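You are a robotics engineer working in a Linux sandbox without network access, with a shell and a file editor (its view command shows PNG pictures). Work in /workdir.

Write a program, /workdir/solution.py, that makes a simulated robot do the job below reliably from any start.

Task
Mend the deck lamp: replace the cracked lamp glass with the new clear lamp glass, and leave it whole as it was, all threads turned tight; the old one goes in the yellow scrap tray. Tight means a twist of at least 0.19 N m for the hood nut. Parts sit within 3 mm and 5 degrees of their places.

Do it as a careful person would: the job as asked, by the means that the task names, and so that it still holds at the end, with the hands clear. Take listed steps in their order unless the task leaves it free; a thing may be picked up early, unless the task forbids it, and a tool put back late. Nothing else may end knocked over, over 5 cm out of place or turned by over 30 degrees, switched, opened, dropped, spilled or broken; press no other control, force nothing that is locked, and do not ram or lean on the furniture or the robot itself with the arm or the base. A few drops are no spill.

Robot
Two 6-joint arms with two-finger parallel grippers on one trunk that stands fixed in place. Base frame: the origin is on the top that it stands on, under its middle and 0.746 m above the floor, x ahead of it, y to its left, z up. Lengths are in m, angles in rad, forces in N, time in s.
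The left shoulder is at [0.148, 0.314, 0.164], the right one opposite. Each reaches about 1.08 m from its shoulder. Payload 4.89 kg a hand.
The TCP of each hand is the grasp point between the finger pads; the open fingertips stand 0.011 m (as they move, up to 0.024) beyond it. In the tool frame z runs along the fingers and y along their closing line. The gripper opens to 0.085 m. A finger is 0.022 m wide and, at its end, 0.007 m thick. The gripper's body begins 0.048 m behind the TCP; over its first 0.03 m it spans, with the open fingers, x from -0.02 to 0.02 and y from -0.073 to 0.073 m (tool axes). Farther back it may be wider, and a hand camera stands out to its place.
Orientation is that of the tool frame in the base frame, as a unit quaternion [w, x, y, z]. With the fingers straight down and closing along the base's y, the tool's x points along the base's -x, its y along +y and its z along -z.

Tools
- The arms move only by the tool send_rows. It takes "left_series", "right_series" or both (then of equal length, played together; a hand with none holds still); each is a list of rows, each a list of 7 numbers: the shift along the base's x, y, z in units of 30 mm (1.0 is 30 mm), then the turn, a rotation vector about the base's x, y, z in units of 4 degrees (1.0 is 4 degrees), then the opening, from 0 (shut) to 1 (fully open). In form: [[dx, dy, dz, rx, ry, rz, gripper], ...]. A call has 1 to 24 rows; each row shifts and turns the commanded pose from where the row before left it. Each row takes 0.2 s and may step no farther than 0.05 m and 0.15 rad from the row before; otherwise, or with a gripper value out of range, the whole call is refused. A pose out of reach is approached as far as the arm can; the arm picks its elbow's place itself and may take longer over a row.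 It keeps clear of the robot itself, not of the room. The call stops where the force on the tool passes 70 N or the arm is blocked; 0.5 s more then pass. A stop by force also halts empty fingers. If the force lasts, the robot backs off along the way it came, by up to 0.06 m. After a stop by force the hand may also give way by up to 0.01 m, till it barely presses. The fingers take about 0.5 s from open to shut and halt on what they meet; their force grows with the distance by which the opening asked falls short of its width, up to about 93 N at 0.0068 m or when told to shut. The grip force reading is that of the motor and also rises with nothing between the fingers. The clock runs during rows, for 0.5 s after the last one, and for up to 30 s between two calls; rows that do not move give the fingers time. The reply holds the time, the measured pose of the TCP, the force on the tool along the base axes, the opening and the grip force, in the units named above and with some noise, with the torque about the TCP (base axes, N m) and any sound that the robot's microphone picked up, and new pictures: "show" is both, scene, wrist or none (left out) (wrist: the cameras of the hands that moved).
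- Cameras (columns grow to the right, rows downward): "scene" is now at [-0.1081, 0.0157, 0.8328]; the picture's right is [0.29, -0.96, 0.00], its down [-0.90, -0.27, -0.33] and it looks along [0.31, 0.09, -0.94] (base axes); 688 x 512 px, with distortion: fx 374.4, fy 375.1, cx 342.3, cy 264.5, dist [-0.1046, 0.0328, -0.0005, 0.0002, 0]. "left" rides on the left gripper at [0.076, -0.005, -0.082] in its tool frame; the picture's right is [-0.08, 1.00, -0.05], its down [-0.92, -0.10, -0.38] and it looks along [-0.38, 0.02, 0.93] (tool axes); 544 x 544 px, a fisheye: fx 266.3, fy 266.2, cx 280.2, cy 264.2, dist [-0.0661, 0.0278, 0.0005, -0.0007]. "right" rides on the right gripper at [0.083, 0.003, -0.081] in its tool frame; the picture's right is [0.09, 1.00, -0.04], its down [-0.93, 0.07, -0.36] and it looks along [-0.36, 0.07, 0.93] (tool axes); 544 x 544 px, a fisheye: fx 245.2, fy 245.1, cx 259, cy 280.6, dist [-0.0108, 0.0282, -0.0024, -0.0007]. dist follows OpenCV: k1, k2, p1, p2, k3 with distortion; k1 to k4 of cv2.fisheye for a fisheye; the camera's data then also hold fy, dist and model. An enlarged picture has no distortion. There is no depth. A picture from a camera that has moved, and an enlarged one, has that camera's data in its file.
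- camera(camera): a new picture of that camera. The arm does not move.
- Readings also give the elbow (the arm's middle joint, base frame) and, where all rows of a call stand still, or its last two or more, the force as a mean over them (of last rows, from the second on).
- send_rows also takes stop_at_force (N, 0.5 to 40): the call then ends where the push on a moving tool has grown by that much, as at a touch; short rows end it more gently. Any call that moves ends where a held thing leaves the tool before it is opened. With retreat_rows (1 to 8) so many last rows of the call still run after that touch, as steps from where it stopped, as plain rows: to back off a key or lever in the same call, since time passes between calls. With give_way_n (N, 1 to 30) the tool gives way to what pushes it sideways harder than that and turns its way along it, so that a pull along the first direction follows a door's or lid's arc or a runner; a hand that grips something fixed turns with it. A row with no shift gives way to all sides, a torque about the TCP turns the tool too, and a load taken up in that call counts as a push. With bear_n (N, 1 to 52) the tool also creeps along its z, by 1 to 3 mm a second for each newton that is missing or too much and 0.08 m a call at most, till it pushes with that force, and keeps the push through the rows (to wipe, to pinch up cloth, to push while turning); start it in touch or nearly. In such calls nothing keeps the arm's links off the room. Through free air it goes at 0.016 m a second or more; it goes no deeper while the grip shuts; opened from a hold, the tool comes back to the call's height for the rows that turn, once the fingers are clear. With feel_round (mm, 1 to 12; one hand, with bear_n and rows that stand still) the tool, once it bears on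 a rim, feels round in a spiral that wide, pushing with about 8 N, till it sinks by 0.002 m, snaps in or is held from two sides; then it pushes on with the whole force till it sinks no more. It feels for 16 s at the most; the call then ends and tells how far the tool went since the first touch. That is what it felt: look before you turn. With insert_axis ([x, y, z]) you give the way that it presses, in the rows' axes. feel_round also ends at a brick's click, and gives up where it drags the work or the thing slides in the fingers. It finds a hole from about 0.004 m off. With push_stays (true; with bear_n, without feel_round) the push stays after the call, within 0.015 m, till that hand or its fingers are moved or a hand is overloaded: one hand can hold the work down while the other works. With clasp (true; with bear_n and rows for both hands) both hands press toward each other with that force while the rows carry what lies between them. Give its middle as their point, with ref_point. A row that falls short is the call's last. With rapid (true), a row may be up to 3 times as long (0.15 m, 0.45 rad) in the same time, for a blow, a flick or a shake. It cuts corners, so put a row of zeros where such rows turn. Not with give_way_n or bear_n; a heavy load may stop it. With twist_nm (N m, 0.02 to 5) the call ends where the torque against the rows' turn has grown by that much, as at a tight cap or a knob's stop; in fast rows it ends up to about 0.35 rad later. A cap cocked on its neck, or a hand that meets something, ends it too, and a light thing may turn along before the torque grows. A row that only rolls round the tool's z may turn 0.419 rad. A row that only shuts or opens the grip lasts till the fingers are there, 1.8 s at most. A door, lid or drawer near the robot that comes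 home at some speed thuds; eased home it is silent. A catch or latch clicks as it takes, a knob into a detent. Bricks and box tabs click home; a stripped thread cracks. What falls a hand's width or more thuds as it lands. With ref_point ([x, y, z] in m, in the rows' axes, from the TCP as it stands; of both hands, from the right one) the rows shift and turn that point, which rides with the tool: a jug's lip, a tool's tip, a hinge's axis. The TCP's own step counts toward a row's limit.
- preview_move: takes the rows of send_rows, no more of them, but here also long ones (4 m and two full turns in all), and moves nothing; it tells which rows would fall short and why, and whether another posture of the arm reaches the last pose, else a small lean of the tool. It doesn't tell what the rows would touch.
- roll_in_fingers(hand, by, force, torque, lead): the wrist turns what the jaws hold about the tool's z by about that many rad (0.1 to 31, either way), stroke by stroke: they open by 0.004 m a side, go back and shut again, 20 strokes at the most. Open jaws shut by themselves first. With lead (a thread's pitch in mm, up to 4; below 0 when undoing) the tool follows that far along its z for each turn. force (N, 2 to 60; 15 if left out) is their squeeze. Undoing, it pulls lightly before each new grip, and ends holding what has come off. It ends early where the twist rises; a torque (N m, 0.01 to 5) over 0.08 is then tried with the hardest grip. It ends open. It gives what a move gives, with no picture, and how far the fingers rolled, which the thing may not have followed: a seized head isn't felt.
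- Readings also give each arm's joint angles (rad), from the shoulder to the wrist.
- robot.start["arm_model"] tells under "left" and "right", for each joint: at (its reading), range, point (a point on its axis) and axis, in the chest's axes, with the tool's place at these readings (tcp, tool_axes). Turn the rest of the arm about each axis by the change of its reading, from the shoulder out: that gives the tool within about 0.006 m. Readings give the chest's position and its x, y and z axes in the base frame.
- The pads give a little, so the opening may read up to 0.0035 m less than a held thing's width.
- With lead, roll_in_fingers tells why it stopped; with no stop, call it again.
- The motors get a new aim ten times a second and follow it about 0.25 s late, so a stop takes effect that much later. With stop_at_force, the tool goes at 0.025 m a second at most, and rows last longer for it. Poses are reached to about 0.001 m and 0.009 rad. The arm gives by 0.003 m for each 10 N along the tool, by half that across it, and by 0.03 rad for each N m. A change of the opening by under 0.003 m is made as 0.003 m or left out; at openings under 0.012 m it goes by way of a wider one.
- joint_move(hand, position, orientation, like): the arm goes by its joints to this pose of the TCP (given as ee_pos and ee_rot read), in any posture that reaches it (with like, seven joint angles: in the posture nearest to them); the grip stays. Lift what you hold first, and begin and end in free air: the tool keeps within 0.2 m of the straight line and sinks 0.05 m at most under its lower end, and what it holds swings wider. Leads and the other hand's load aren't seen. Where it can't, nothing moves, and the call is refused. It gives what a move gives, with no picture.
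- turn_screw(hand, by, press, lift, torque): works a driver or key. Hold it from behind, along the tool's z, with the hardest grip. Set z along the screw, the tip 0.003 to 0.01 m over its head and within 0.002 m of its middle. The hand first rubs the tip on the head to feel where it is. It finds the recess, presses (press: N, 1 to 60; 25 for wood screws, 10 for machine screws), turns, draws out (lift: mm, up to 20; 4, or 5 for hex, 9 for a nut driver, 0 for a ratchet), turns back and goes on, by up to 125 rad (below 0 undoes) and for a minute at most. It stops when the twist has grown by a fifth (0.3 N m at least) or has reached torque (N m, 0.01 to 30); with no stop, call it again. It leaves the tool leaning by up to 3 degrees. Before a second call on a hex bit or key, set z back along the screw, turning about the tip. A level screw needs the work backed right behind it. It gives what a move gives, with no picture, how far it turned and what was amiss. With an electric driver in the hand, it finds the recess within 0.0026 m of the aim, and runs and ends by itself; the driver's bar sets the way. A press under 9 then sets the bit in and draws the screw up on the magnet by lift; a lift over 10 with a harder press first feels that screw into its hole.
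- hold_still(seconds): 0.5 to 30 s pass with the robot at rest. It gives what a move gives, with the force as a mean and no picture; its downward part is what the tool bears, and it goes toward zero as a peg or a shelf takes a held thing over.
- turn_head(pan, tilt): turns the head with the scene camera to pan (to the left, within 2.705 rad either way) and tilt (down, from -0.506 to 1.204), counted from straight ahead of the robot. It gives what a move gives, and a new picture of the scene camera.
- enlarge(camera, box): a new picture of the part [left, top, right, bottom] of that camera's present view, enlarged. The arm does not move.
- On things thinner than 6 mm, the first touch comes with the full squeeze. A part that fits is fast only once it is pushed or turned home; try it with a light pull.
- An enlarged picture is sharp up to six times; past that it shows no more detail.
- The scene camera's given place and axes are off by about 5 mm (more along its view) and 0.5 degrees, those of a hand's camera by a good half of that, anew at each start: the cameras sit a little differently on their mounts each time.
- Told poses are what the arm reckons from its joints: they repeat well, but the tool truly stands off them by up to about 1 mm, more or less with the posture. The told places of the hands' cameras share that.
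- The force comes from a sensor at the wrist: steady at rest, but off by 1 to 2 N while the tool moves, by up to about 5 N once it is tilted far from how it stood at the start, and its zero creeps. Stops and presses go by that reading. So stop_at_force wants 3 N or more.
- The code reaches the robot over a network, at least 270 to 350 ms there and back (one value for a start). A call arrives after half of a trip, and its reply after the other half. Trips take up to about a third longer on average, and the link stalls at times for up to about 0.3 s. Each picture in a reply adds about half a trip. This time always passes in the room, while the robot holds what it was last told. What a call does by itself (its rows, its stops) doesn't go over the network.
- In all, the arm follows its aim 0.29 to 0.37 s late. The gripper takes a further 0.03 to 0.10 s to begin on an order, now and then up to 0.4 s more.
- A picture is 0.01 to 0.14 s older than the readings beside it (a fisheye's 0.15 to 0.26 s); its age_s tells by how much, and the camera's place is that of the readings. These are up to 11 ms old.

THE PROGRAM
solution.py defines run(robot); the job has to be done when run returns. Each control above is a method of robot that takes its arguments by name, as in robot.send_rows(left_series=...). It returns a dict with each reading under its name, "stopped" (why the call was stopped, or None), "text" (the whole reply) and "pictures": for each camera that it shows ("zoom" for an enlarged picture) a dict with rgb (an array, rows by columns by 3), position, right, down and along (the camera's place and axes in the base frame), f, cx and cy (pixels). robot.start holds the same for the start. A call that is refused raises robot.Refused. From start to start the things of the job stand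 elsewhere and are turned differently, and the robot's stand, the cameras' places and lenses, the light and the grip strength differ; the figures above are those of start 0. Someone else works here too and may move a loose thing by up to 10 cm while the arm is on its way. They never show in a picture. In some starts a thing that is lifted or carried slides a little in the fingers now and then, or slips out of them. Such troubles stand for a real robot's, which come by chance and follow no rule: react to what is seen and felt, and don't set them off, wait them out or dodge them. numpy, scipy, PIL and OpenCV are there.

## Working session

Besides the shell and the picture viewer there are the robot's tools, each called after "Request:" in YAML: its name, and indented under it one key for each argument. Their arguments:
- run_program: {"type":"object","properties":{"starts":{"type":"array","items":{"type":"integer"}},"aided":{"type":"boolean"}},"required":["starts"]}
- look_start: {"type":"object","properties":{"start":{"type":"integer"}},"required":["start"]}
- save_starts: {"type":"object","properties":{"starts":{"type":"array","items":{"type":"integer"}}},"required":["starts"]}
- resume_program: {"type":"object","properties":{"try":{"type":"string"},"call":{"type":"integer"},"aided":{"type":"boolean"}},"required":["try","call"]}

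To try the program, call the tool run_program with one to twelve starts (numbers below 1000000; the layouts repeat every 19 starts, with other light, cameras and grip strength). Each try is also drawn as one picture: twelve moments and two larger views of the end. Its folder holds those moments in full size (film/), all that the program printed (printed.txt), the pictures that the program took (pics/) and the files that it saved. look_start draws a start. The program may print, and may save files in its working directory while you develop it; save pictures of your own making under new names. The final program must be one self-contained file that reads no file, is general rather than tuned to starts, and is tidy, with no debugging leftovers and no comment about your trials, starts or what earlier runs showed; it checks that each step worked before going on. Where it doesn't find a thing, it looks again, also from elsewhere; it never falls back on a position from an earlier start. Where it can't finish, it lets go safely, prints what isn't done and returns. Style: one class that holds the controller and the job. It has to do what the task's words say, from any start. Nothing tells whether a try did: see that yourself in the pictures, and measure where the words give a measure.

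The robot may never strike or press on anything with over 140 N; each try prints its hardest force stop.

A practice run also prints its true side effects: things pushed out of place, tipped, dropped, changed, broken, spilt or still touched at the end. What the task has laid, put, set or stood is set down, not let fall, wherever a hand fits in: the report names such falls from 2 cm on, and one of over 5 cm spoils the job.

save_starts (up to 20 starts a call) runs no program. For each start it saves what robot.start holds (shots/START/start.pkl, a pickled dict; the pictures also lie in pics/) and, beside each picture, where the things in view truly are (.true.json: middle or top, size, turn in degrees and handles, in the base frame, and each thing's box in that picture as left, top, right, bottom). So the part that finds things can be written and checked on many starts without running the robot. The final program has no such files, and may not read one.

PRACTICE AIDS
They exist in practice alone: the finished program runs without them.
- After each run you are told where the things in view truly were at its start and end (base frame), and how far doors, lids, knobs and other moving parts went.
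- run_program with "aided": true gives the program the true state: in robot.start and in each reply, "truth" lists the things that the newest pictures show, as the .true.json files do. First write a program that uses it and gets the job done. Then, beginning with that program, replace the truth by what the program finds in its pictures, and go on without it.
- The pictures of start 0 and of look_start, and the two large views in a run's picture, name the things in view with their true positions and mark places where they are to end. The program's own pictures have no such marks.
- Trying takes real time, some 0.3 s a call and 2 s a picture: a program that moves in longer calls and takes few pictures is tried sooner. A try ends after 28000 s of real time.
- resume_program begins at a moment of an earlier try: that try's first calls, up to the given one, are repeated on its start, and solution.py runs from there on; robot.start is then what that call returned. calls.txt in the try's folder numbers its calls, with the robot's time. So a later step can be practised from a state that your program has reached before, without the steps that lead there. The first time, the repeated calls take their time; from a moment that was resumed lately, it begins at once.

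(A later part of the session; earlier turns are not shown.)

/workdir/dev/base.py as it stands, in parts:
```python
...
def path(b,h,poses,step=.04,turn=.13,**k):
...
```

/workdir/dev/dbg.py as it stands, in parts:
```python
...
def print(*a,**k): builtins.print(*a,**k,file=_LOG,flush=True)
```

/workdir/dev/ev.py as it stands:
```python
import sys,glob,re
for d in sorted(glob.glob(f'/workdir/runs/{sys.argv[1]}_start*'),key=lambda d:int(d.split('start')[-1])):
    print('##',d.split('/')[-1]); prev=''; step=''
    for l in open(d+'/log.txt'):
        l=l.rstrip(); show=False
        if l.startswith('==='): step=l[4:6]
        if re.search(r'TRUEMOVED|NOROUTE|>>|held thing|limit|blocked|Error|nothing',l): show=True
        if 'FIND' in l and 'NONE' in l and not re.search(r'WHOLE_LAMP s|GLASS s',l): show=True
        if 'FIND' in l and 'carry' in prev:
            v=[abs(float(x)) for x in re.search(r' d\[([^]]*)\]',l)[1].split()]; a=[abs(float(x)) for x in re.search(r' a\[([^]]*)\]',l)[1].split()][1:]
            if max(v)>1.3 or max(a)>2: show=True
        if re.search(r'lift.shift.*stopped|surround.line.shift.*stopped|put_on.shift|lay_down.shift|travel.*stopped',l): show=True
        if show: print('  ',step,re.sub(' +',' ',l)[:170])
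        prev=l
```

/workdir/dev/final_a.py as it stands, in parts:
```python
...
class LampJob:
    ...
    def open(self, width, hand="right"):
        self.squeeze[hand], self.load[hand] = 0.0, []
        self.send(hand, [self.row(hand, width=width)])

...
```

Request:
run_program:
  starts: [509,141,143,144,145,146,147,148,149,150,151,456]
  aided: true

```text
start 509: the program ran to its end; ended at 1261 s after 558 calls; force stops 0; side effects: none; picture: runs/066_start509/film.png
truly, at the start (base frame, m): clear lamp glass middle [0.183, 0.341, 0.037], turned -100.0 degrees; lamp hood middle [0.108, 0.149, 0.144], turned -92.0 degrees; hood nut middle [0.11, 0.205, 0.134], turned -92.0 degrees; hood nut middle [0.107, 0.093, 0.134], turned -92.0 degrees; cracked lamp glass middle [0.108, 0.149, 0.082], turned -92.0 degrees; yellow scrap tray top [0.082, -0.152, 0.003], turned -79.0 degrees; leaflet middle [0.375, 0.19, 0.122], turned -100.0 degrees; deck lamp middle [0.108, 0.149, 0.069], turned -92.0 degrees
truly, at the end (base frame, m): clear lamp glass middle [0.108, 0.141, 0.082], turned -137.0 degrees; lamp hood middle [0.107, 0.14, 0.144], turned -97.0 degrees; hood nut middle [0.115, 0.196, 0.134], turned -135.0 degrees; hood nut middle [0.101, 0.084, 0.134], turned -76.0 degrees; cracked lamp glass middle [0.08, -0.152, 0.042], turned -80.0 degrees; yellow scrap tray top [0.082, -0.152, 0.003], turned -79.0 degrees
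The lamp is mended and the cracked glass is in the tray.

start 141: the program ran to its end; ended at 1194 s after 487 calls; force stops 0; side effects: none; picture: runs/066_start141/film.png
truly, at the start (base frame, m): clear lamp glass middle [0.116, 0.224, 0.038], turned -111.0 degrees; lamp hood middle [0.139, 0.039, 0.15], turned -95.0 degrees; hood nut middle [0.144, 0.099, 0.14], turned -95.0 degrees; hood nut middle [0.134, -0.02, 0.14], turned -95.0 degrees; cracked lamp glass middle [0.139, 0.039, 0.085], turned -95.0 degrees; yellow scrap tray top [0.08, -0.248, 0.001], turned -65.0 degrees; leaflet middle [0.468, 0.081, 0.12], turned -86.0 degrees
truly, at the end (base frame, m): clear lamp glass middle [0.139, 0.037, 0.085], turned -117.0 degrees; lamp hood middle [0.138, 0.037, 0.15], turned -96.0 degrees; hood nut middle [0.146, 0.097, 0.14], turned -115.0 degrees; hood nut middle [0.133, -0.022, 0.14], turned -159.0 degrees; cracked lamp glass middle [0.112, -0.212, 0.042], turned -99.0 degrees; yellow scrap tray top [0.08, -0.248, 0.001], turned -65.0 degrees
The lamp is mended and the cracked glass is in the tray.

start 143: the program ran to its end; ended at 1084 s after 500 calls; force stops 0; side effects: none; picture: runs/066_start143/film.png
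truly, at the start (base frame, m): clear lamp glass middle [0.237, 0.158, 0.037], turned -116.0 degrees; lamp hood middle [0.151, 0.033, 0.14], turned -96.0 degrees; hood nut middle [0.156, 0.087, 0.13], turned -96.0 degrees; hood nut middle [0.145, -0.022, 0.13], turned -96.0 degrees; cracked lamp glass middle [0.151, 0.033, 0.08], turned -96.0 degrees; yellow scrap tray top [0.109, -0.202, 0.003], turned -128.0 degrees; leaflet middle [0.437, 0.025, 0.129], turned -107.0 degrees
truly, at the end (base frame, m): clear lamp glass middle [0.151, 0.028, 0.08], turned -127.0 degrees; lamp hood middle [0.152, 0.028, 0.14], turned -100.0 degrees; hood nut middle [0.161, 0.083, 0.13], turned 23.0 degrees; hood nut middle [0.143, -0.025, 0.13], turned -7.0 degrees; cracked lamp glass middle [0.1, -0.188, 0.041], turned -61.0 degrees; yellow scrap tray top [0.109, -0.202, 0.003], turned -128.0 degrees
The lamp is mended and the cracked glass is in the tray.

start 144: the program ran to its end; ended at 1163 s after 541 calls; force stops 0; side effects: none; picture: runs/066_start144/film.png
truly, at the start (base frame, m): clear lamp glass middle [0.199, 0.217, 0.032], turned -83.0 degrees; lamp hood middle [0.15, 0.027, 0.144], turned -93.0 degrees; hood nut middle [0.153, 0.087, 0.134], turned -93.0 degrees; hood nut middle [0.147, -0.033, 0.134], turned -93.0 degrees; cracked lamp glass middle [0.15, 0.027, 0.079], turned -93.0 degrees; yellow scrap tray top [0.115, -0.228, -0.006], turned -118.0 degrees; leaflet middle [0.386, 0.059, 0.125], turned -87.0 degrees
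truly, at the end (base frame, m): clear lamp glass middle [0.157, 0.023, 0.079], turned -86.0 degrees; lamp hood middle [0.156, 0.023, 0.144], turned -92.0 degrees; hood nut middle [0.159, 0.082, 0.134], turned -18.0 degrees; hood nut middle [0.156, -0.037, 0.134], turned -19.0 degrees; cracked lamp glass middle [0.092, -0.203, 0.035], turned -90.0 degrees; yellow scrap tray top [0.115, -0.228, -0.006], turned -118.0 degrees
The lamp is mended and the cracked glass is in the tray.

start 145: the program ran to its end; ended at 1239 s after 552 calls; force stops 0; side effects: none; picture: runs/066_start145/film.png
truly, at the start (base frame, m): clear lamp glass middle [0.107, 0.297, 0.033], turned -59.0 degrees; lamp hood middle [0.136, 0.151, 0.136], turned -89.0 degrees; hood nut middle [0.135, 0.205, 0.127], turned -89.0 degrees; hood nut middle [0.138, 0.096, 0.127], turned -89.0 degrees; cracked lamp glass middle [0.136, 0.151, 0.076], turned -89.0 degrees; yellow scrap tray top [0.089, -0.147, -0.001], turned -83.0 degrees; leaflet middle [0.47, 0.209, 0.118], turned -107.0 degrees
truly, at the end (base frame, m): clear lamp glass middle [0.138, 0.145, 0.076], turned -108.0 degrees; lamp hood middle [0.139, 0.145, 0.136], turned -93.0 degrees; hood nut middle [0.142, 0.199, 0.127], turned -57.0 degrees; hood nut middle [0.135, 0.09, 0.127], turned 63.0 degrees; cracked lamp glass middle [0.092, -0.148, 0.037], turned -61.0 degrees
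The lamp is mended and the cracked glass is in the tray.

start 146: the program ran to its end; ended at 1111 s after 486 calls; force stops 0; side effects: none; picture: runs/066_start146/film.png
truly, at the start (base frame, m): clear lamp glass middle [0.186, 0.341, 0.036], turned -92.0 degrees; lamp hood middle [0.14, 0.142, 0.152], turned -92.0 degrees; hood nut middle [0.142, 0.204, 0.141], turned -92.0 degrees; hood nut middle [0.138, 0.081, 0.141], turned -92.0 degrees; cracked lamp glass middle [0.14, 0.142, 0.085], turned -92.0 degrees; yellow scrap tray top [0.131, -0.147, -0.003], turned -92.0 degrees; leaflet middle [0.438, 0.133, 0.13], turned -92.0 degrees; deck lamp middle [0.14, 0.142, 0.07], turned -92.0 degrees
truly, at the end (base frame, m): clear lamp glass middle [0.142, 0.139, 0.085], turned -124.0 degrees; lamp hood middle [0.143, 0.14, 0.152], turned -92.0 degrees; hood nut middle [0.145, 0.201, 0.141], turned 76.0 degrees; hood nut middle [0.141, 0.077, 0.141], turned -112.0 degrees; cracked lamp glass middle [0.132, -0.147, 0.039], turned -110.0 degrees; yellow scrap tray top [0.131, -0.147, -0.003], turned -92.0 degrees
The lamp is mended and the cracked glass is in the tray.

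start 147: the program ran to its end; ended at 1247 s after 513 calls; force stops 0; side effects: none; picture: runs/066_start147/film.png
truly, at the start (base frame, m): clear lamp glass middle [0.082, 0.29, 0.029], turned -122.0 degrees; lamp hood middle [0.14, 0.143, 0.133], turned -90.0 degrees; hood nut middle [0.141, 0.198, 0.123], turned -90.0 degrees; hood nut middle [0.14, 0.087, 0.123], turned -90.0 degrees; cracked lamp glass middle [0.14, 0.143, 0.073], turned -90.0 degrees; yellow scrap tray top [0.166, -0.035, -0.005], turned -93.0 degrees; leaflet middle [0.425, 0.096, 0.114], turned -72.0 degrees; scrap tray middle [0.166, -0.035, 0.007], turned -93.0 degrees; deck lamp middle [0.14, 0.143, 0.06], turned -90.0 degrees
truly, at the end (base frame, m): clear lamp glass middle [0.152, 0.138, 0.073], turned -123.0 degrees; lamp hood middle [0.152, 0.137, 0.133], turned -91.0 degrees; hood nut middle [0.153, 0.193, 0.124], turned 108.0 degrees; hood nut middle [0.152, 0.083, 0.124], turned 171.0 degrees; cracked lamp glass middle [0.168, -0.036, 0.033], turned -89.0 degrees; yellow scrap tray top [0.166, -0.035, -0.005], turned -93.0 degrees
The lamp is mended and the cracked glass is in the tray.

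start 148: the program ran to its end; ended at 1222 s after 552 calls; force stops 0; side effects: none; picture: runs/066_start148/film.png
truly, at the start (base frame, m): clear lamp glass middle [0.183, 0.341, 0.037], turned -100.0 degrees; lamp hood middle [0.108, 0.149, 0.144], turned -92.0 degrees; hood nut middle [0.11, 0.205, 0.134], turned -92.0 degrees; hood nut middle [0.107, 0.093, 0.134], turned -92.0 degrees; cracked lamp glass middle [0.108, 0.149, 0.082], turned -92.0 degrees; yellow scrap tray top [0.082, -0.152, 0.003], turned -79.0 degrees; leaflet middle [0.375, 0.19, 0.122], turned -100.0 degrees; deck lamp middle [0.108, 0.149, 0.069], turned -92.0 degrees
truly, at the end (base frame, m): clear lamp glass middle [0.11, 0.145, 0.082], turned -133.0 degrees; lamp hood middle [0.11, 0.144, 0.144], turned -93.0 degrees; hood nut middle [0.113, 0.201, 0.134], turned -159.0 degrees; hood nut middle [0.107, 0.089, 0.134], turned -153.0 degrees; cracked lamp glass middle [0.087, -0.152, 0.042], turned -90.0 degrees; yellow scrap tray top [0.082, -0.152, 0.003], turned -79.0 degrees
The lamp is mended and the cracked glass is in the tray.

start 149: the program ran to its end; ended at 1306 s after 608 calls; force stops 0; side effects: none; picture: runs/066_start149/film.png
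truly, at the start (base frame, m): clear lamp glass middle [0.213, 0.354, 0.032], turned -76.0 degrees; lamp hood middle [0.091, 0.143, 0.141], turned -90.0 degrees; hood nut middle [0.092, 0.2, 0.131], turned -90.0 degrees; hood nut middle [0.091, 0.085, 0.131], turned -90.0 degrees; cracked lamp glass middle [0.091, 0.142, 0.078], turned -91.0 degrees; yellow scrap tray top [0.184, -0.104, -0.003], turned -82.0 degrees; leaflet middle [0.39, 0.279, 0.119], turned -99.0 degrees; scrap tray middle [0.184, -0.104, 0.009], turned -82.0 degrees; deck lamp middle [0.091, 0.143, 0.065], turned -90.0 degrees
truly, at the end (base frame, m): clear lamp glass middle [0.091, 0.141, 0.078], turned -92.0 degrees; lamp hood middle [0.091, 0.14, 0.141], turned -90.0 degrees; hood nut middle [0.092, 0.199, 0.131], turned -90.0 degrees; hood nut middle [0.091, 0.084, 0.131], turned 65.0 degrees; cracked lamp glass middle [0.195, -0.101, 0.037], turned -70.0 degrees; yellow scrap tray top [0.184, -0.104, -0.003], turned -82.0 degrees
The lamp is mended and the cracked glass is in the tray.

start 150: the program ran to its end; ended at 1159 s after 520 calls; force stops 0; side effects: none; picture: runs/066_start150/film.png
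truly, at the start (base frame, m): clear lamp glass middle [0.211, 0.318, 0.036], turned -94.0 degrees; lamp hood middle [0.156, 0.121, 0.154], turned -94.0 degrees; hood nut middle [0.161, 0.184, 0.143], turned -94.0 degrees; hood nut middle [0.151, 0.059, 0.143], turned -94.0 degrees; cracked lamp glass middle [0.156, 0.121, 0.086], turned -94.0 degrees; yellow scrap tray top [0.135, -0.168, -0.003], turned -94.0 degrees; leaflet middle [0.454, 0.099, 0.123], turned -94.0 degrees
truly, at the end (base frame, m): clear lamp glass middle [0.167, 0.13, 0.086], turned -91.0 degrees; lamp hood middle [0.168, 0.129, 0.154], turned -81.0 degrees; hood nut middle [0.159, 0.191, 0.143], turned 176.0 degrees; hood nut middle [0.179, 0.068, 0.143], turned 128.0 degrees; cracked lamp glass middle [0.132, -0.168, 0.04], turned -80.0 degrees
The lamp is mended and the cracked glass is in the tray.

start 151: the program ran to its end; ended at 1081 s after 497 calls; force stops 0; side effects: none; picture: runs/066_start151/film.png
truly, at the start (base frame, m): clear lamp glass middle [0.196, 0.318, 0.038], turned -94.0 degrees; lamp hood middle [0.142, 0.121, 0.156], turned -94.0 degrees; hood nut middle [0.147, 0.183, 0.145], turned -94.0 degrees; hood nut middle [0.138, 0.059, 0.145], turned -94.0 degrees; cracked lamp glass middle [0.142, 0.121, 0.088], turned -94.0 degrees; yellow scrap tray top [0.121, -0.168, 0.0], turned -94.0 degrees; leaflet middle [0.44, 0.1, 0.122], turned -94.0 degrees
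truly, at the end (base frame, m): clear lamp glass middle [0.151, 0.112, 0.088], turned -98.0 degrees; lamp hood middle [0.151, 0.112, 0.156], turned -97.0 degrees; hood nut middle [0.16, 0.173, 0.145], turned 120.0 degrees; hood nut middle [0.144, 0.05, 0.145], turned 101.0 degrees; cracked lamp glass middle [0.123, -0.165, 0.042], turned -90.0 degrees
The lamp is mended and the cracked glass is in the tray.

start 456: the program ran to its end; ended at 1375 s after 654 calls; force stops 0; side effects: none; picture: runs/066_start456/film.png
truly, at the start (base frame, m): clear lamp glass middle [0.023, 0.291, 0.032], turned -46.0 degrees; lamp hood middle [0.024, 0.155, 0.136], turned -84.0 degrees; hood nut middle [0.019, 0.21, 0.126], turned -85.0 degrees; hood nut middle [0.029, 0.1, 0.126], turned -84.0 degrees; yellow scrap tray top [0.171, -0.118, -0.002], turned -91.0 degrees; leaflet middle [0.354, 0.244, 0.119], turned -85.0 degrees; scrap tray middle [0.171, -0.118, 0.009], turned -91.0 degrees; deck lamp middle [0.024, 0.155, 0.063], turned -84.0 degrees
truly, at the end (base frame, m): clear lamp glass middle [0.032, 0.13, 0.076], turned 20.0 degrees; lamp hood middle [0.032, 0.13, 0.136], turned -84.0 degrees; hood nut middle [0.026, 0.184, 0.126], turned 26.0 degrees; hood nut middle [0.038, 0.075, 0.126], turned 35.0 degrees; cracked lamp glass middle [0.172, -0.117, 0.036], turned -70.0 degrees; yellow scrap tray top [0.171, -0.118, -0.002], turned -91.0 degrees
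The lamp is mended and the cracked glass is in the tray.
```

```bash
cd /workdir/dev && cp final_a.py ../solution.py; B=$(ls ../runs | tail -1 | cut -c1-3); python3 ev.py $B | grep -v "FIND.* s NONE\|HOODED_LAMP r NONE" | cut -c1-150 | uniq | head -60
```

```text
## 066_start141
## 066_start143
   9  250 [526] put_on.put_on.shift r p[152.3 32.8 175.9] y85.9 [-0.1 0.5] F[-0.1 -1.3 -1.2] T-0.03 w51.1 g39
   9  252 FIND GLASS r ok 0.69 [152.2 33.6 171.8] a[-94.6 0.2 0.0] s0.868 d[0.5 0.5 -6.6] err[0.2 -0.4 -0.2] y-121 t0
## 066_start144
   9   TRUEMOVED clear lamp glass [0.199 0.217 0.032] [0.239 0.281 0.032]
   9  250 FIND GLASS r NONE 0.09 [213.0 227.6 79.0] a[-2.7 0.0 0.0] s0.953 d[11.4 12.0 5.9] err[-26.0 -53.4 6.0] y-84 t0
## 066_start145
   10  TRUEMOVED lamp hood [ 0.296 -0.049 0.023] [ 0.237 -0.071 0.023]
   10 280 FIND HOOD r NONE 0.11 [290.7 -45.1 11.4] a[-38.0 0.0 0.0] s0.875 d[-5.0 3.0 3.6] err[53.7 25.9 3.6] y-119 t0
   10 281 FIND HOOD r NONE 0.13 [288.8 -42.9 15.1] a[-33.7 0.6 2.6] s0.875 d[-1.9 2.2 3.7] err[51.8 28.1 7.3] y-119 t0
## 066_start146
## 066_start147
## 066_start148
   7  260 FIND GLASS r ok 0.77 [89.9 -151.7 133.5] a[-89.7 -0.5 -0.3] s0.901 d[1.5 0.2 -0.5] err[0.9 0.3 -0.5] y-90 t0
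   10 302 FIND HOOD r ok 0.63 [109.7 148.0 185.3] a[2.3 -0.1 0.2] s0.901 d[-0.2 0.2 -1.5] err[0.7 1.0 -1.1] y-88 t0
## 066_start149
   0   >> the left upper arm leant on something, up to 5 N
   12 418 FIND NUT r NONE 0.07 [370.4 -12.5 -1.9] a[-90.3 0.0 0.0] s0.917 d[9.9 3.2 -9.0] err[-15.6 -41.5 -7.9] y-156 t0
## 066_start150
   6  241 FIND HOOD r NONE 0.34 [161.5 135.0 134.9] a[10.0 0.0 0.0] s0.994 d[12.0 7.4 -0.7] err[-1.5 -0.0 -0.8] y-76 t0
   9  290 FIND OPEN_LAMP r NONE 0.41 [163.3 135.5 -6.6] a[7.7 0.0 0.0] s0.994 d[0.9 0.5 0.0] err[-0.7 -0.5 0.5] y-77 t0
   10 314 [680] put_on.put_on.shift r p[165.3 134.5 241.7] y-167.5 [0.6 0.2] F[ 0. -0.4 -0.2] T-0.02 w38.4 g44
## 066_start151
   10 264 FIND HOOD r ok 0.52 [144.3 119.0 195.7] a[-8.4 -1.7 -0.6] s0.991 d[-0.5 0.8 -2.4] err[0.3 1.0 -1.2] y-100 t0
   11 326 FIND NUT r NONE 0.33 [144.2 51.6 151.5] a[-4.0 0.0 0.0] s0.991 d[1.7 -4.0 -3.0] err[2.2 1.6 -3.5] y-165 t0
   12 379 FIND NUT r ok 0.79 [149.0 179.4 201.0] a[-82.5 -0.5 -0.3] s0.991 d[-0.0 -0.6 -3.0] err[-0.0 0.4 -1.0] y-15 t0
## 066_start456
   2   TRUEMOVED lamp hood [0.024 0.155 0.136] [0.03 0.13 0.136]
   2   TRUEMOVED cracked lamp glass [0.024 0.155 0.076] [0.03 0.13 0.076]
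   2   TRUEMOVED deck lamp [0.024 0.155 0.063] [0.03 0.13 0.063]
## 066_start509
```

```bash
cd /workdir && md5sum solution.py dev/final_a.py && wc -l solution.py && python3 -c "import ast;ast.parse(open('solution.py').read());print('ok')" && grep -n "open(\|truth\|pickle\|imwrite\|\.save(" solution.py | head; grep -n "^class \|^def " solution.py
```

```text
24b5db7b52a7db3390b2f044ecfa2552  solution.py
24b5db7b52a7db3390b2f044ecfa2552  dev/final_a.py
1490 solution.py
ok
543:    def open(self, width, hand="right"):
753:        self.open(.014)
799:            self.open(0, "left")
873:        self.open(width)
890:            self.open(self.measure(name, "width") + .014)
938:            self.open(self.measure(name, "width") + .01)
972:        self.open(self.measure(name, "width") + .01)
1159:        self.open(self.measure(name, "width") + (.014 if jolted else .008))
1332:        self.open(.05)
1341:            self.open(.05)
30:def unit(v):
34:def dot(a, b):
38:def level(angle):
43:def spin(vector):
47:def down(yaw, lean=0.0):
52:def tips(width):
57:def circle(r, z, count=40):
62:def front(r, z, count=16, far=0):
67:def flanks(r, low, high, count=6):
72:def edge(a, b, count=8):
78:def moved(shape, x=0.0, y=0.0, z=0.0):
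82:def project(picture, points):
95:def sample(image, pixels):
99:def edges(picture):
113:def frame(pose):
118:def lies(pose):
123:def outline(shape, poses, eye):
137:def support(picture, shape, poses, blur):
149:def match(picture, shape, guess, span, random, count=3000):
173:def coloured(picture, z, hue, spread, saturation):
186:def blobs(mask):
232:class LampJob:
1489:def run(robot):
```

```bash
cd /workdir && ls; ls dev; cat dev/ev.py | head -80
```

```text
__pycache__
dev
pics
runs
shots
solution.py
start0
v
base.py
bl.py
dbg.py
devlayer.py
e1.py
e10.py
e11.py
e12.py
e13.py
e14.py
e2.py
e3.py
e4.py
e5.py
e6.py
e7.py
e8.py
e9.py
ed.py
ev.py
final_a.py
fit_self.py
fl.sh
fm.py
geo.py
h1.py
h2.py
h3.py
h4.py
h5.py
h6.py
kin.py
last.sh
lg.py
lh.py
lh2.py
m1.py
m2.py
m3.py
m4.py
m5.py
m6.py
m7.py
mk.py
mont.py
oc.py
off.py
ol.py
op.py
ov.py
p.py
probe2.pkl
rm.py
sec.py
self.npz
sl.sh
src
src_037
src_051
src_053
src_054
src_064
st.py
t.py
t38.py
t51.py
t63.py
t79.py
t79b.py
t79c.py
t94.py
t94b.py
t94c.py
t94d.py
t_hold.py
t_hold2.py
t_route.py
ti.py
ti.sh
tw.py
vt.py
x1.py
x2.py
x3.py
x4.py
x48.py
x5.py
x55.py
x57.py
x6.py
x7.py
x8.py
x86.py
x_base.py
x_probe.py
x_push.py
x_tw.py
xdrop.py
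xdrop2.py
xh.py
xlh.py
import sys,glob,re
for d in sorted(glob.glob(f'/workdir/runs/{sys.argv[1]}_start*'),key=lambda d:int(d.split('start')[-1])):
    print('##',d.split('/')[-1]); prev=''; step=''
    for l in open(d+'/log.txt'):
        l=l.rstrip(); show=False
        if l.startswith('==='): step=l[4:6]
        if re.search(r'TRUEMOVED|NOROUTE|>>|held thing|limit|blocked|Error|nothing',l): show=True
        if 'FIND' in l and 'NONE' in l and not re.search(r'WHOLE_LAMP s|GLASS s',l): show=True
        if 'FIND' in l and 'carry' in prev:
            v=[abs(float(x)) for x in re.search(r' d\[([^]]*)\]',l)[1].split()]; a=[abs(float(x)) for x in re.search(r' a\[([^]]*)\]',l)[1].split()][1:]
            if max(v)>1.3 or max(a)>2: show=True
        if re.search(r'lift.shift.*stopped|surround.line.shift.*stopped|put_on.shift|lay_down.shift|travel.*stopped',l): show=True
        if show: print('  ',step,re.sub(' +',' ',l)[:170])
        prev=l
```

```bash
cd /workdir && python3 - <<'E'
import glob,collections,os
c=collections.defaultdict(list)
for d in sorted(glob.glob('runs/*_start*')):
    if os.path.isdir(d):
        try: n=int(d.split('start')[-1].split('_')[0])
        except: print('?',d); continue
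        c[n%19].append(os.path.basename(d))
for k in range(19): print(k,len(c[k]),c[k][-4:])
print(sorted(int(os.path.basename(d)) for d in glob.glob('shots/*') if os.path.basename(d).isdigit()))
E
ls runs | tail -30
```

```text
0 21 ['050_start323', '050_start76', '051_start76', '066_start456']
1 12 ['053_start96', '054_start115', '059_start115', '064_start134']
2 14 ['047_start78', '053_start97', '062_start116', '064_start135']
3 14 ['053_start98', '054_start79', '062_start117', '064_start136']
4 20 ['051_start80', '053_start99', '062_start118', '064_start118']
5 11 ['051_start81', '053_start100', '062_start119', '064_start138']
6 18 ['054_start101', '062_start120', '064_start177', '065_start500']
7 15 ['058_start102', '062_start121', '064_start140', '065_start501']
8 12 ['057_start103', '062_start122', '065_start502', '066_start141']
9 3 ['046_start66', '047_start123', '047_start66']
10 17 ['054_start105', '062_start124', '065_start504', '066_start143']
11 16 ['054_start106', '062_start125', '065_start505', '066_start144']
12 16 ['062_start126', '064_start164', '065_start506', '066_start145']
13 14 ['060_start108', '062_start127', '065_start507', '066_start146']
14 12 ['054_start109', '062_start128', '065_start508', '066_start147']
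15 9 ['064_start129', '065_start509', '066_start148', '066_start509']
16 15 ['054_start111', '064_start130', '065_start510', '066_start149']
17 12 ['053_start93', '064_start131', '065_start511', '066_start150']
18 10 ['054_start94', '064_start132', '065_start512', '066_start151']
[0, 1, 2, 3, 4, 5, 6, 7, 8, 10, 11, 12, 13, 14, 15, 16, 17, 18, 19, 23, 32, 35, 38, 42, 66, 76, 95, 114, 118, 123, 133, 137, 139, 142, 145, 146, 147, 152, 156, 158, 164, 165, 166, 171, 175, 177, 183, 184, 185, 190, 194, 196, 203, 209, 213, 228, 247, 266, 285, 304, 323, 342, 361, 380, 399, 418, 437]
064_start135
064_start136
064_start138
064_start140
064_start164
064_start177
065_start500
065_start501
065_start502
065_start504
065_start505
065_start506
065_start507
065_start508
065_start509
065_start510
065_start511
065_start512
066_start141
066_start143
066_start144
066_start145
066_start146
066_start147
066_start148
066_start149
066_start150
066_start151
066_start456
066_start509
```

Request:
look_start:
  start: 522

```text
start 522: the simulator could not run this start; take another
```

```bash
cd /workdir && for d in runs/046_start66 runs/047_start123 runs/047_start66; do echo "## $d"; ls $d | head; head -c 600 $d/printed.txt 2>/dev/null; done; ls shots/66 shots/123 shots/142 2>/dev/null
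```

```text
## runs/046_start66
pics
## runs/047_start123
calls.txt
f0005.jpg
f0007.jpg
f0008.jpg
f0011.jpg
f0013.jpg
f0015.jpg
f0017.jpg
f0019.jpg
f0020.jpg
The lamp is mended and the cracked glass is in the tray.
## runs/047_start66
calls.txt
f0005.jpg
f0007.jpg
f0008.jpg
f0011.jpg
f0013.jpg
f0015.jpg
f0017.jpg
f0019.jpg
f0020.jpg
The lamp is mended and the cracked glass is in the tray.
shots/123:
pics
start.pkl

shots/142:
pics
start.pkl

shots/66:
pics
start.pkl
```

Request:
run_program:
  starts: [513,514,515,516,517,518,522]

```text
start 513: the program ran to its end; ended at 1226 s after 563 calls; force stops 0; side effects: none; picture: runs/068_start513/film.png
truly, at the start (base frame, m): clear lamp glass middle [0.023, 0.291, 0.032], turned -46.0 degrees; lamp hood middle [0.024, 0.155, 0.136], turned -84.0 degrees; hood nut middle [0.019, 0.209, 0.126], turned -84.0 degrees; hood nut middle [0.03, 0.1, 0.126], turned -84.0 degrees; cracked lamp glass middle [0.024, 0.154, 0.076], turned -84.0 degrees; yellow scrap tray top [0.171, -0.118, -0.002], turned -91.0 degrees; leaflet middle [0.358, 0.248, 0.119], turned -86.0 degrees
truly, at the end (base frame, m): clear lamp glass middle [0.034, 0.127, 0.076], turned 21.0 degrees; lamp hood middle [0.034, 0.126, 0.136], turned -83.0 degrees; hood nut middle [0.028, 0.181, 0.126], turned 47.0 degrees; hood nut middle [0.041, 0.072, 0.126], turned 44.0 degrees; cracked lamp glass middle [0.176, -0.119, 0.036], turned -70.0 degrees; yellow scrap tray top [0.171, -0.118, -0.002], turned -91.0 degrees
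The lamp is mended and the cracked glass is in the tray.

start 514: the program ran to its end; ended at 1128 s after 508 calls; force stops 0; side effects: none; picture: runs/068_start514/film.png
truly, at the start (base frame, m): clear lamp glass middle [0.157, 0.331, 0.039], turned -136.0 degrees; lamp hood middle [0.164, 0.126, 0.151], turned -96.0 degrees; hood nut middle [0.171, 0.185, 0.14], turned -96.0 degrees; hood nut middle [0.157, 0.067, 0.14], turned -96.0 degrees; cracked lamp glass middle [0.164, 0.126, 0.086], turned -96.0 degrees; yellow scrap tray top [0.168, -0.135, 0.002], turned -78.0 degrees; leaflet middle [0.491, 0.193, 0.133], turned -100.0 degrees; deck lamp middle [0.164, 0.126, 0.072], turned -96.0 degrees
truly, at the end (base frame, m): clear lamp glass middle [0.166, 0.125, 0.086], turned -173.0 degrees; lamp hood middle [0.166, 0.125, 0.151], turned -97.0 degrees; hood nut middle [0.173, 0.183, 0.14], turned -71.0 degrees; hood nut middle [0.159, 0.065, 0.14], turned -78.0 degrees; cracked lamp glass middle [0.16, -0.136, 0.043], turned -61.0 degrees; yellow scrap tray top [0.168, -0.135, 0.002], turned -78.0 degrees
The lamp is mended and the cracked glass is in the tray.

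start 515: the program ran to its end; ended at 1058 s after 456 calls; force stops 0; side effects: none; picture: runs/068_start515/film.png
truly, at the start (base frame, m): clear lamp glass middle [0.262, 0.318, 0.037], turned -65.0 degrees; lamp hood middle [0.137, 0.129, 0.146], turned -94.0 degrees; hood nut middle [0.142, 0.187, 0.136], turned -94.0 degrees; hood nut middle [0.133, 0.072, 0.136], turned -94.0 degrees; cracked lamp glass middle [0.137, 0.129, 0.083], turned -94.0 degrees; yellow scrap tray top [0.177, -0.057, 0.002], turned -97.0 degrees; leaflet middle [0.427, 0.07, 0.14], turned -102.0 degrees; scrap tray middle [0.177, -0.057, 0.014], turned -97.0 degrees; deck lamp middle [0.137, 0.129, 0.07], turned -94.0 degrees
truly, at the end (base frame, m): clear lamp glass middle [0.141, 0.125, 0.083], turned -72.0 degrees; lamp hood middle [0.141, 0.124, 0.146], turned -98.0 degrees; hood nut middle [0.148, 0.182, 0.136], turned 17.0 degrees; hood nut middle [0.133, 0.068, 0.136], turned -154.0 degrees; cracked lamp glass middle [0.176, -0.056, 0.042], turned -90.0 degrees; yellow scrap tray top [0.177, -0.057, 0.002], turned -97.0 degrees
The lamp is mended and the cracked glass is in the tray.

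start 516: the program ran to its end; ended at 1010 s after 454 calls; force stops 0; side effects: none; picture: runs/068_start516/film.png
truly, at the start (base frame, m): clear lamp glass middle [0.142, 0.208, 0.04], turned -124.0 degrees; lamp hood middle [0.137, 0.054, 0.154], turned -91.0 degrees; hood nut middle [0.138, 0.115, 0.143], turned -91.0 degrees; hood nut middle [0.137, -0.006, 0.143], turned -91.0 degrees; cracked lamp glass middle [0.137, 0.054, 0.088], turned -91.0 degrees; yellow scrap tray top [0.095, -0.238, 0.003], turned -105.0 degrees; leaflet middle [0.476, 0.133, 0.123], turned -91.0 degrees
truly, at the end (base frame, m): clear lamp glass middle [0.14, 0.052, 0.088], turned -157.0 degrees; lamp hood middle [0.141, 0.052, 0.154], turned -93.0 degrees; hood nut middle [0.144, 0.112, 0.143], turned -165.0 degrees; hood nut middle [0.138, -0.008, 0.143], turned -150.0 degrees; cracked lamp glass middle [0.068, -0.203, 0.044], turned -78.0 degrees; yellow scrap tray top [0.095, -0.238, 0.003], turned -105.0 degrees
The lamp is mended and the cracked glass is in the tray.

start 517: the program ran to its end; ended at 1065 s after 477 calls; force stops 0; side effects: none; picture: runs/068_start517/film.png
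truly, at the start (base frame, m): clear lamp glass middle [0.187, 0.347, 0.041], turned -91.0 degrees; lamp hood middle [0.145, 0.147, 0.159], turned -91.0 degrees; hood nut middle [0.146, 0.209, 0.148], turned -91.0 degrees; hood nut middle [0.145, 0.085, 0.148], turned -91.0 degrees; cracked lamp glass middle [0.145, 0.147, 0.091], turned -91.0 degrees; yellow scrap tray top [0.142, -0.143, 0.003], turned -91.0 degrees; leaflet middle [0.444, 0.144, 0.122], turned -91.0 degrees
truly, at the end (base frame, m): clear lamp glass middle [0.148, 0.144, 0.091], turned -121.0 degrees; lamp hood middle [0.148, 0.144, 0.159], turned -91.0 degrees; hood nut middle [0.149, 0.206, 0.148], turned -120.0 degrees; hood nut middle [0.147, 0.081, 0.148], turned 115.0 degrees; cracked lamp glass middle [0.144, -0.145, 0.046], turned -90.0 degrees; yellow scrap tray top [0.142, -0.143, 0.003], turned -91.0 degrees
The lamp is mended and the cracked glass is in the tray.

start 518: the program ran to its end; ended at 1221 s after 516 calls; force stops 0; side effects: none; picture: runs/068_start518/film.png
truly, at the start (base frame, m): clear lamp glass middle [0.076, 0.186, 0.034], turned -101.0 degrees; lamp hood middle [0.142, 0.046, 0.141], turned -94.0 degrees; hood nut middle [0.147, 0.103, 0.131], turned -94.0 degrees; hood nut middle [0.138, -0.011, 0.131], turned -94.0 degrees; cracked lamp glass middle [0.142, 0.046, 0.079], turned -94.0 degrees; yellow scrap tray top [0.124, -0.188, -0.001], turned -88.0 degrees; leaflet middle [0.372, 0.068, 0.126], turned -100.0 degrees
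truly, at the end (base frame, m): clear lamp glass middle [0.137, 0.038, 0.079], turned -111.0 degrees; lamp hood middle [0.137, 0.039, 0.141], turned -104.0 degrees; hood nut middle [0.151, 0.093, 0.131], turned 130.0 degrees; hood nut middle [0.123, -0.017, 0.131], turned -164.0 degrees; cracked lamp glass middle [0.129, -0.183, 0.038], turned -70.0 degrees; yellow scrap tray top [0.124, -0.188, -0.001], turned -88.0 degrees
The lamp is mended and the cracked glass is in the tray.

start 522: the simulator could not run this start; take another
```

```bash
cd /workdir && ls runs/068_start513 runs/068_start513/film; head -5 runs/068_start513/calls.txt | cut -c1-300; tail -40 runs/068_start513/calls.txt | cut -c1-260; python3 -c "
from PIL import Image
print(Image.open('runs/068_start513/film.png').size)"
```

```text
runs/068_start513:
calls.txt
film
film.png
pics
printed.txt
solution.py

runs/068_start513/film:
00_0s.png
01_28s.png
02_74s.png
03_117s.png
04_195s.png
05_275s.png
06_431s.png
07_601s.png
08_736s.png
09_862s.png
10_1077s.png
11_1226s.png
1 3.2 s send_rows
2 3.5 s camera
3 4.0 s enlarge
4 9.2 s send_rows
5 10.6 s send_rows
524 1128.7 s preview_move
525 1131.7 s send_rows
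526 1136.8 s send_rows
527 1138.6 s send_rows
528 1139.0 s enlarge
529 1139.6 s preview_move
530 1139.9 s preview_move
531 1142.9 s send_rows
532 1144.3 s send_rows
533 1145.7 s send_rows
534 1146.0 s enlarge
535 1146.5 s preview_move
536 1146.8 s preview_move
537 1147.1 s preview_move
538 1148.9 s send_rows
539 1161.9 s roll_in_fingers
540 1163.8 s send_rows
541 1164.0 s enlarge
542 1165.9 s send_rows
543 1178.6 s roll_in_fingers
544 1179.8 s send_rows
545 1180.1 s enlarge
546 1181.9 s send_rows
547 1183.3 s send_rows
548 1186.1 s send_rows
549 1186.4 s enlarge
550 1188.0 s send_rows
551 1190.0 s send_rows
552 1190.3 s enlarge
553 1190.9 s preview_move
554 1191.2 s preview_move
555 1192.8 s send_rows
556 1205.4 s roll_in_fingers
557 1207.3 s send_rows
558 1207.6 s enlarge
559 1209.5 s send_rows
560 1214.1 s send_rows
561 1216.5 s send_rows
562 1222.3 s send_rows
563 1225.9 s send_rows
(1280, 1000)
```

View /workdir/runs/068_start513/film.png

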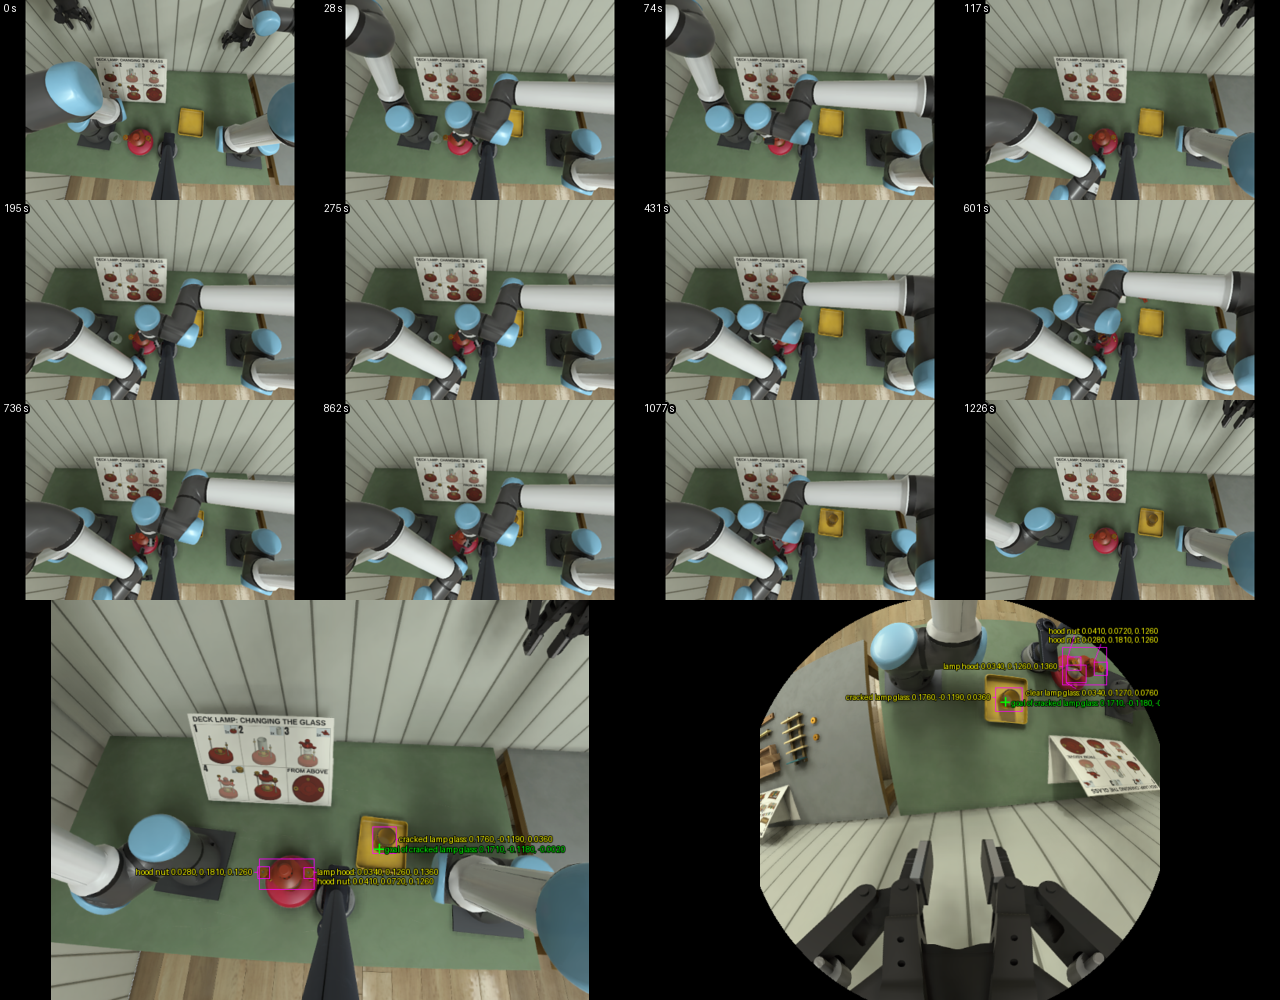

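```bash
cd /workdir && grep -n "def " solution.py | sed -n 20,140p; grep -n "TIGHT\|twist" solution.py | head -50
```

```text
173:def coloured(picture, z, hue, spread, saturation):
186:def blobs(mask):
233:    def __init__(self, robot):
257:    def measure(self, name, key):
260:    def shape(self, name, lying=False):
263:    def lamp(self):
267:    def set_lamp(self, pose):
271:    def seat(self, name):
279:    def place(self, name):
282:    def middle(self, name, pose):
285:    def pillars(self, name, pose):
292:    def things(self):
308:    def space(self, points, skip=None):
318:    def posture(hand, p, R):
332:    def links(hand, postures):
356:    def balls(self, hand, postures, width=None, load=None):
371:    def gaps(self, hand, postures, width=None, load=None, skip=(), other=None):
395:    def room(self, hand, poses, **options):
402:    def between(self, hand, a, b, step):
408:    def route(self, hand, goal, margin):
446:    def call(self, name, **arguments):
452:    def pose(self, hand="right"):
456:    def stance(self, hand):
459:    def force(self, hand="right"):
462:    def row(self, hand="right", shift=(0, 0, 0), turn=(0, 0, 0), width=None):
469:    def send(self, hand, rows, **options):
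481:    def anchor(self, hand):
487:    def shift(self, hand, by, turn=(0, 0, 0), step=.025, rest=0, **options):
493:    def line(self, hand, p, R=None, **options):
501:    def rows_along(self, hand, chain):
514:    def travel(self, hand, p, R, needed=True):
539:    def rest(self, hand):
543:    def open(self, width, hand="right"):
547:    def holding(self):
552:    def corrected(self, picture, camera):
558:    def picture(self, camera):
561:    def lens(self, camera):
570:    def look(self, shape, guess, span, camera="right", count=3000, hidden=()):
585:    def find(self, shape, guess, span, camera="right", least=.42, count=3000):
590:    def lamp_shape(self):
593:    def spot_lamp(self):
606:    def spot_leaflet(self, picture):
618:    def spot_tray(self, picture):
629:    def scan(self, name, around, reach, camera="scene", lying=False):
639:    def scans(self, name, around):
655:    def search(self, name, around, empty=()):
672:    def sight_lamp(self, ends=()):
686:    def sight_lamp_again(self):
692:    def sight_held(self):
708:    def view_nuts(self):
732:    def calibrate(self):
739:        def errors(x):
765:    def holds(self):
793:    def hold_lamp(self):
810:    def pressing(self):
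813:    def let_lamp_go(self, rest=True):
823:    def grip_point(self, name, pose, R=down(0)):
830:    def hover_point(self, name, pose, R=down(0)):
834:    def grips(self, name, pose, on_lamp):
850:    def grip_axes(self, name, pose, on_lamp, tried=()):
858:    def facing(self, name, pose, R):
864:    def drag_clear(self, name):
881:    def surround(self, name):
915:    def note(self, name, pose):
924:    def close(self, name, squeeze):
928:    def lift(self, name, pose):
947:    def tool_pose(self, goal, yaw):
953:    def carry(self, goal, yaw, rise):
958:    def lower(self, goal, yaw, rise):
966:    def release(self, leave=True):
977:    def free_points(self, name):
984:    def free_spot(self, name):
993:    def tray_spot(self, name):
1005:    def in_tray(self, point):
1009:    def reachable(self, name, points, yaws, margin, skip=()):
1019:    def lay_down(self, name):
1036:    def stand_up(self, name):
1061:    def over_tray(self, goal):
1071:    def put_on(self, name):
1094:    def recover(self, name, lost):
1105:    def bring(self, name, put, prepare=None):
1126:    def turning_room(self, name, yaws):
1131:    def swing(self, name):
1147:    def surround_anew(self, name):
1151:    def jolted(self):
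1156:    def sight_nut(self, name, pose):
1166:    def wind_back(self, name, pose, yaw):
1177:    def turn(self, name, pose, rounds, step=None, squeeze=.0045, push=0.0, **limit):
1195:    def unscrew(self, name):
1212:    def screw_down(self, name):
1234:    def tighten(self, name, pose, times=2):
1249:    def roll_tight(self, _):
1255:    def inch_tight(self, name):
1270:    def perch(heading):
1274:    def follow(self, hand, chain):
1280:    def free_shoulder(self):
1284:        def room():
1294:    def raise_arm(self, hand, goal):
1301:    def raise_arms(self):
1309:    def sweep_room(self, heading=REST["left"][0], skip=()):
1314:    def swing_left(self, margin):
1323:    def scan_for_glass(self):
1331:    def survey_lamp(self):
1350:    def make_way(self):
1364:    def shift_lamp(self):
1389:    def map_table(self):
1399:    def survey_table(self):
1404:    def remove(self, name):
1407:    def check_scrap(self):
1420:    def fit(self, name):
1431:    def fasten(self, name):
1436:    def try_nut(self, name):
1444:    def withdraw(self):
1448:    def steps(self):
1460:    def let_go(self):
1462:        def empty_hand():
1466:        def lift_hand():
1476:    def run(self):
1489:def run(robot):
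13:TWIST, TIGHT = .4, .25     # N m on a nut: what is aimed at, and the least that counts (0.19 is asked for)
1221:                pose, resisted = self.turn(name, pose, -.3, step=.075, push=.0005, twist_nm=.15)
1225:                pose, resisted = self.turn(name, pose, -.3, step=.075, twist_nm=.15)
1250:        """One stroke that ends at the twist aimed at; returns whether it did."""
1256:        """One stroke for pads that slip: small steps with the hardest grip; returns whether the twist got high enough."""
1263:            if most > (TIGHT + TWIST) / 2:
1265:        return most >= TIGHT
```

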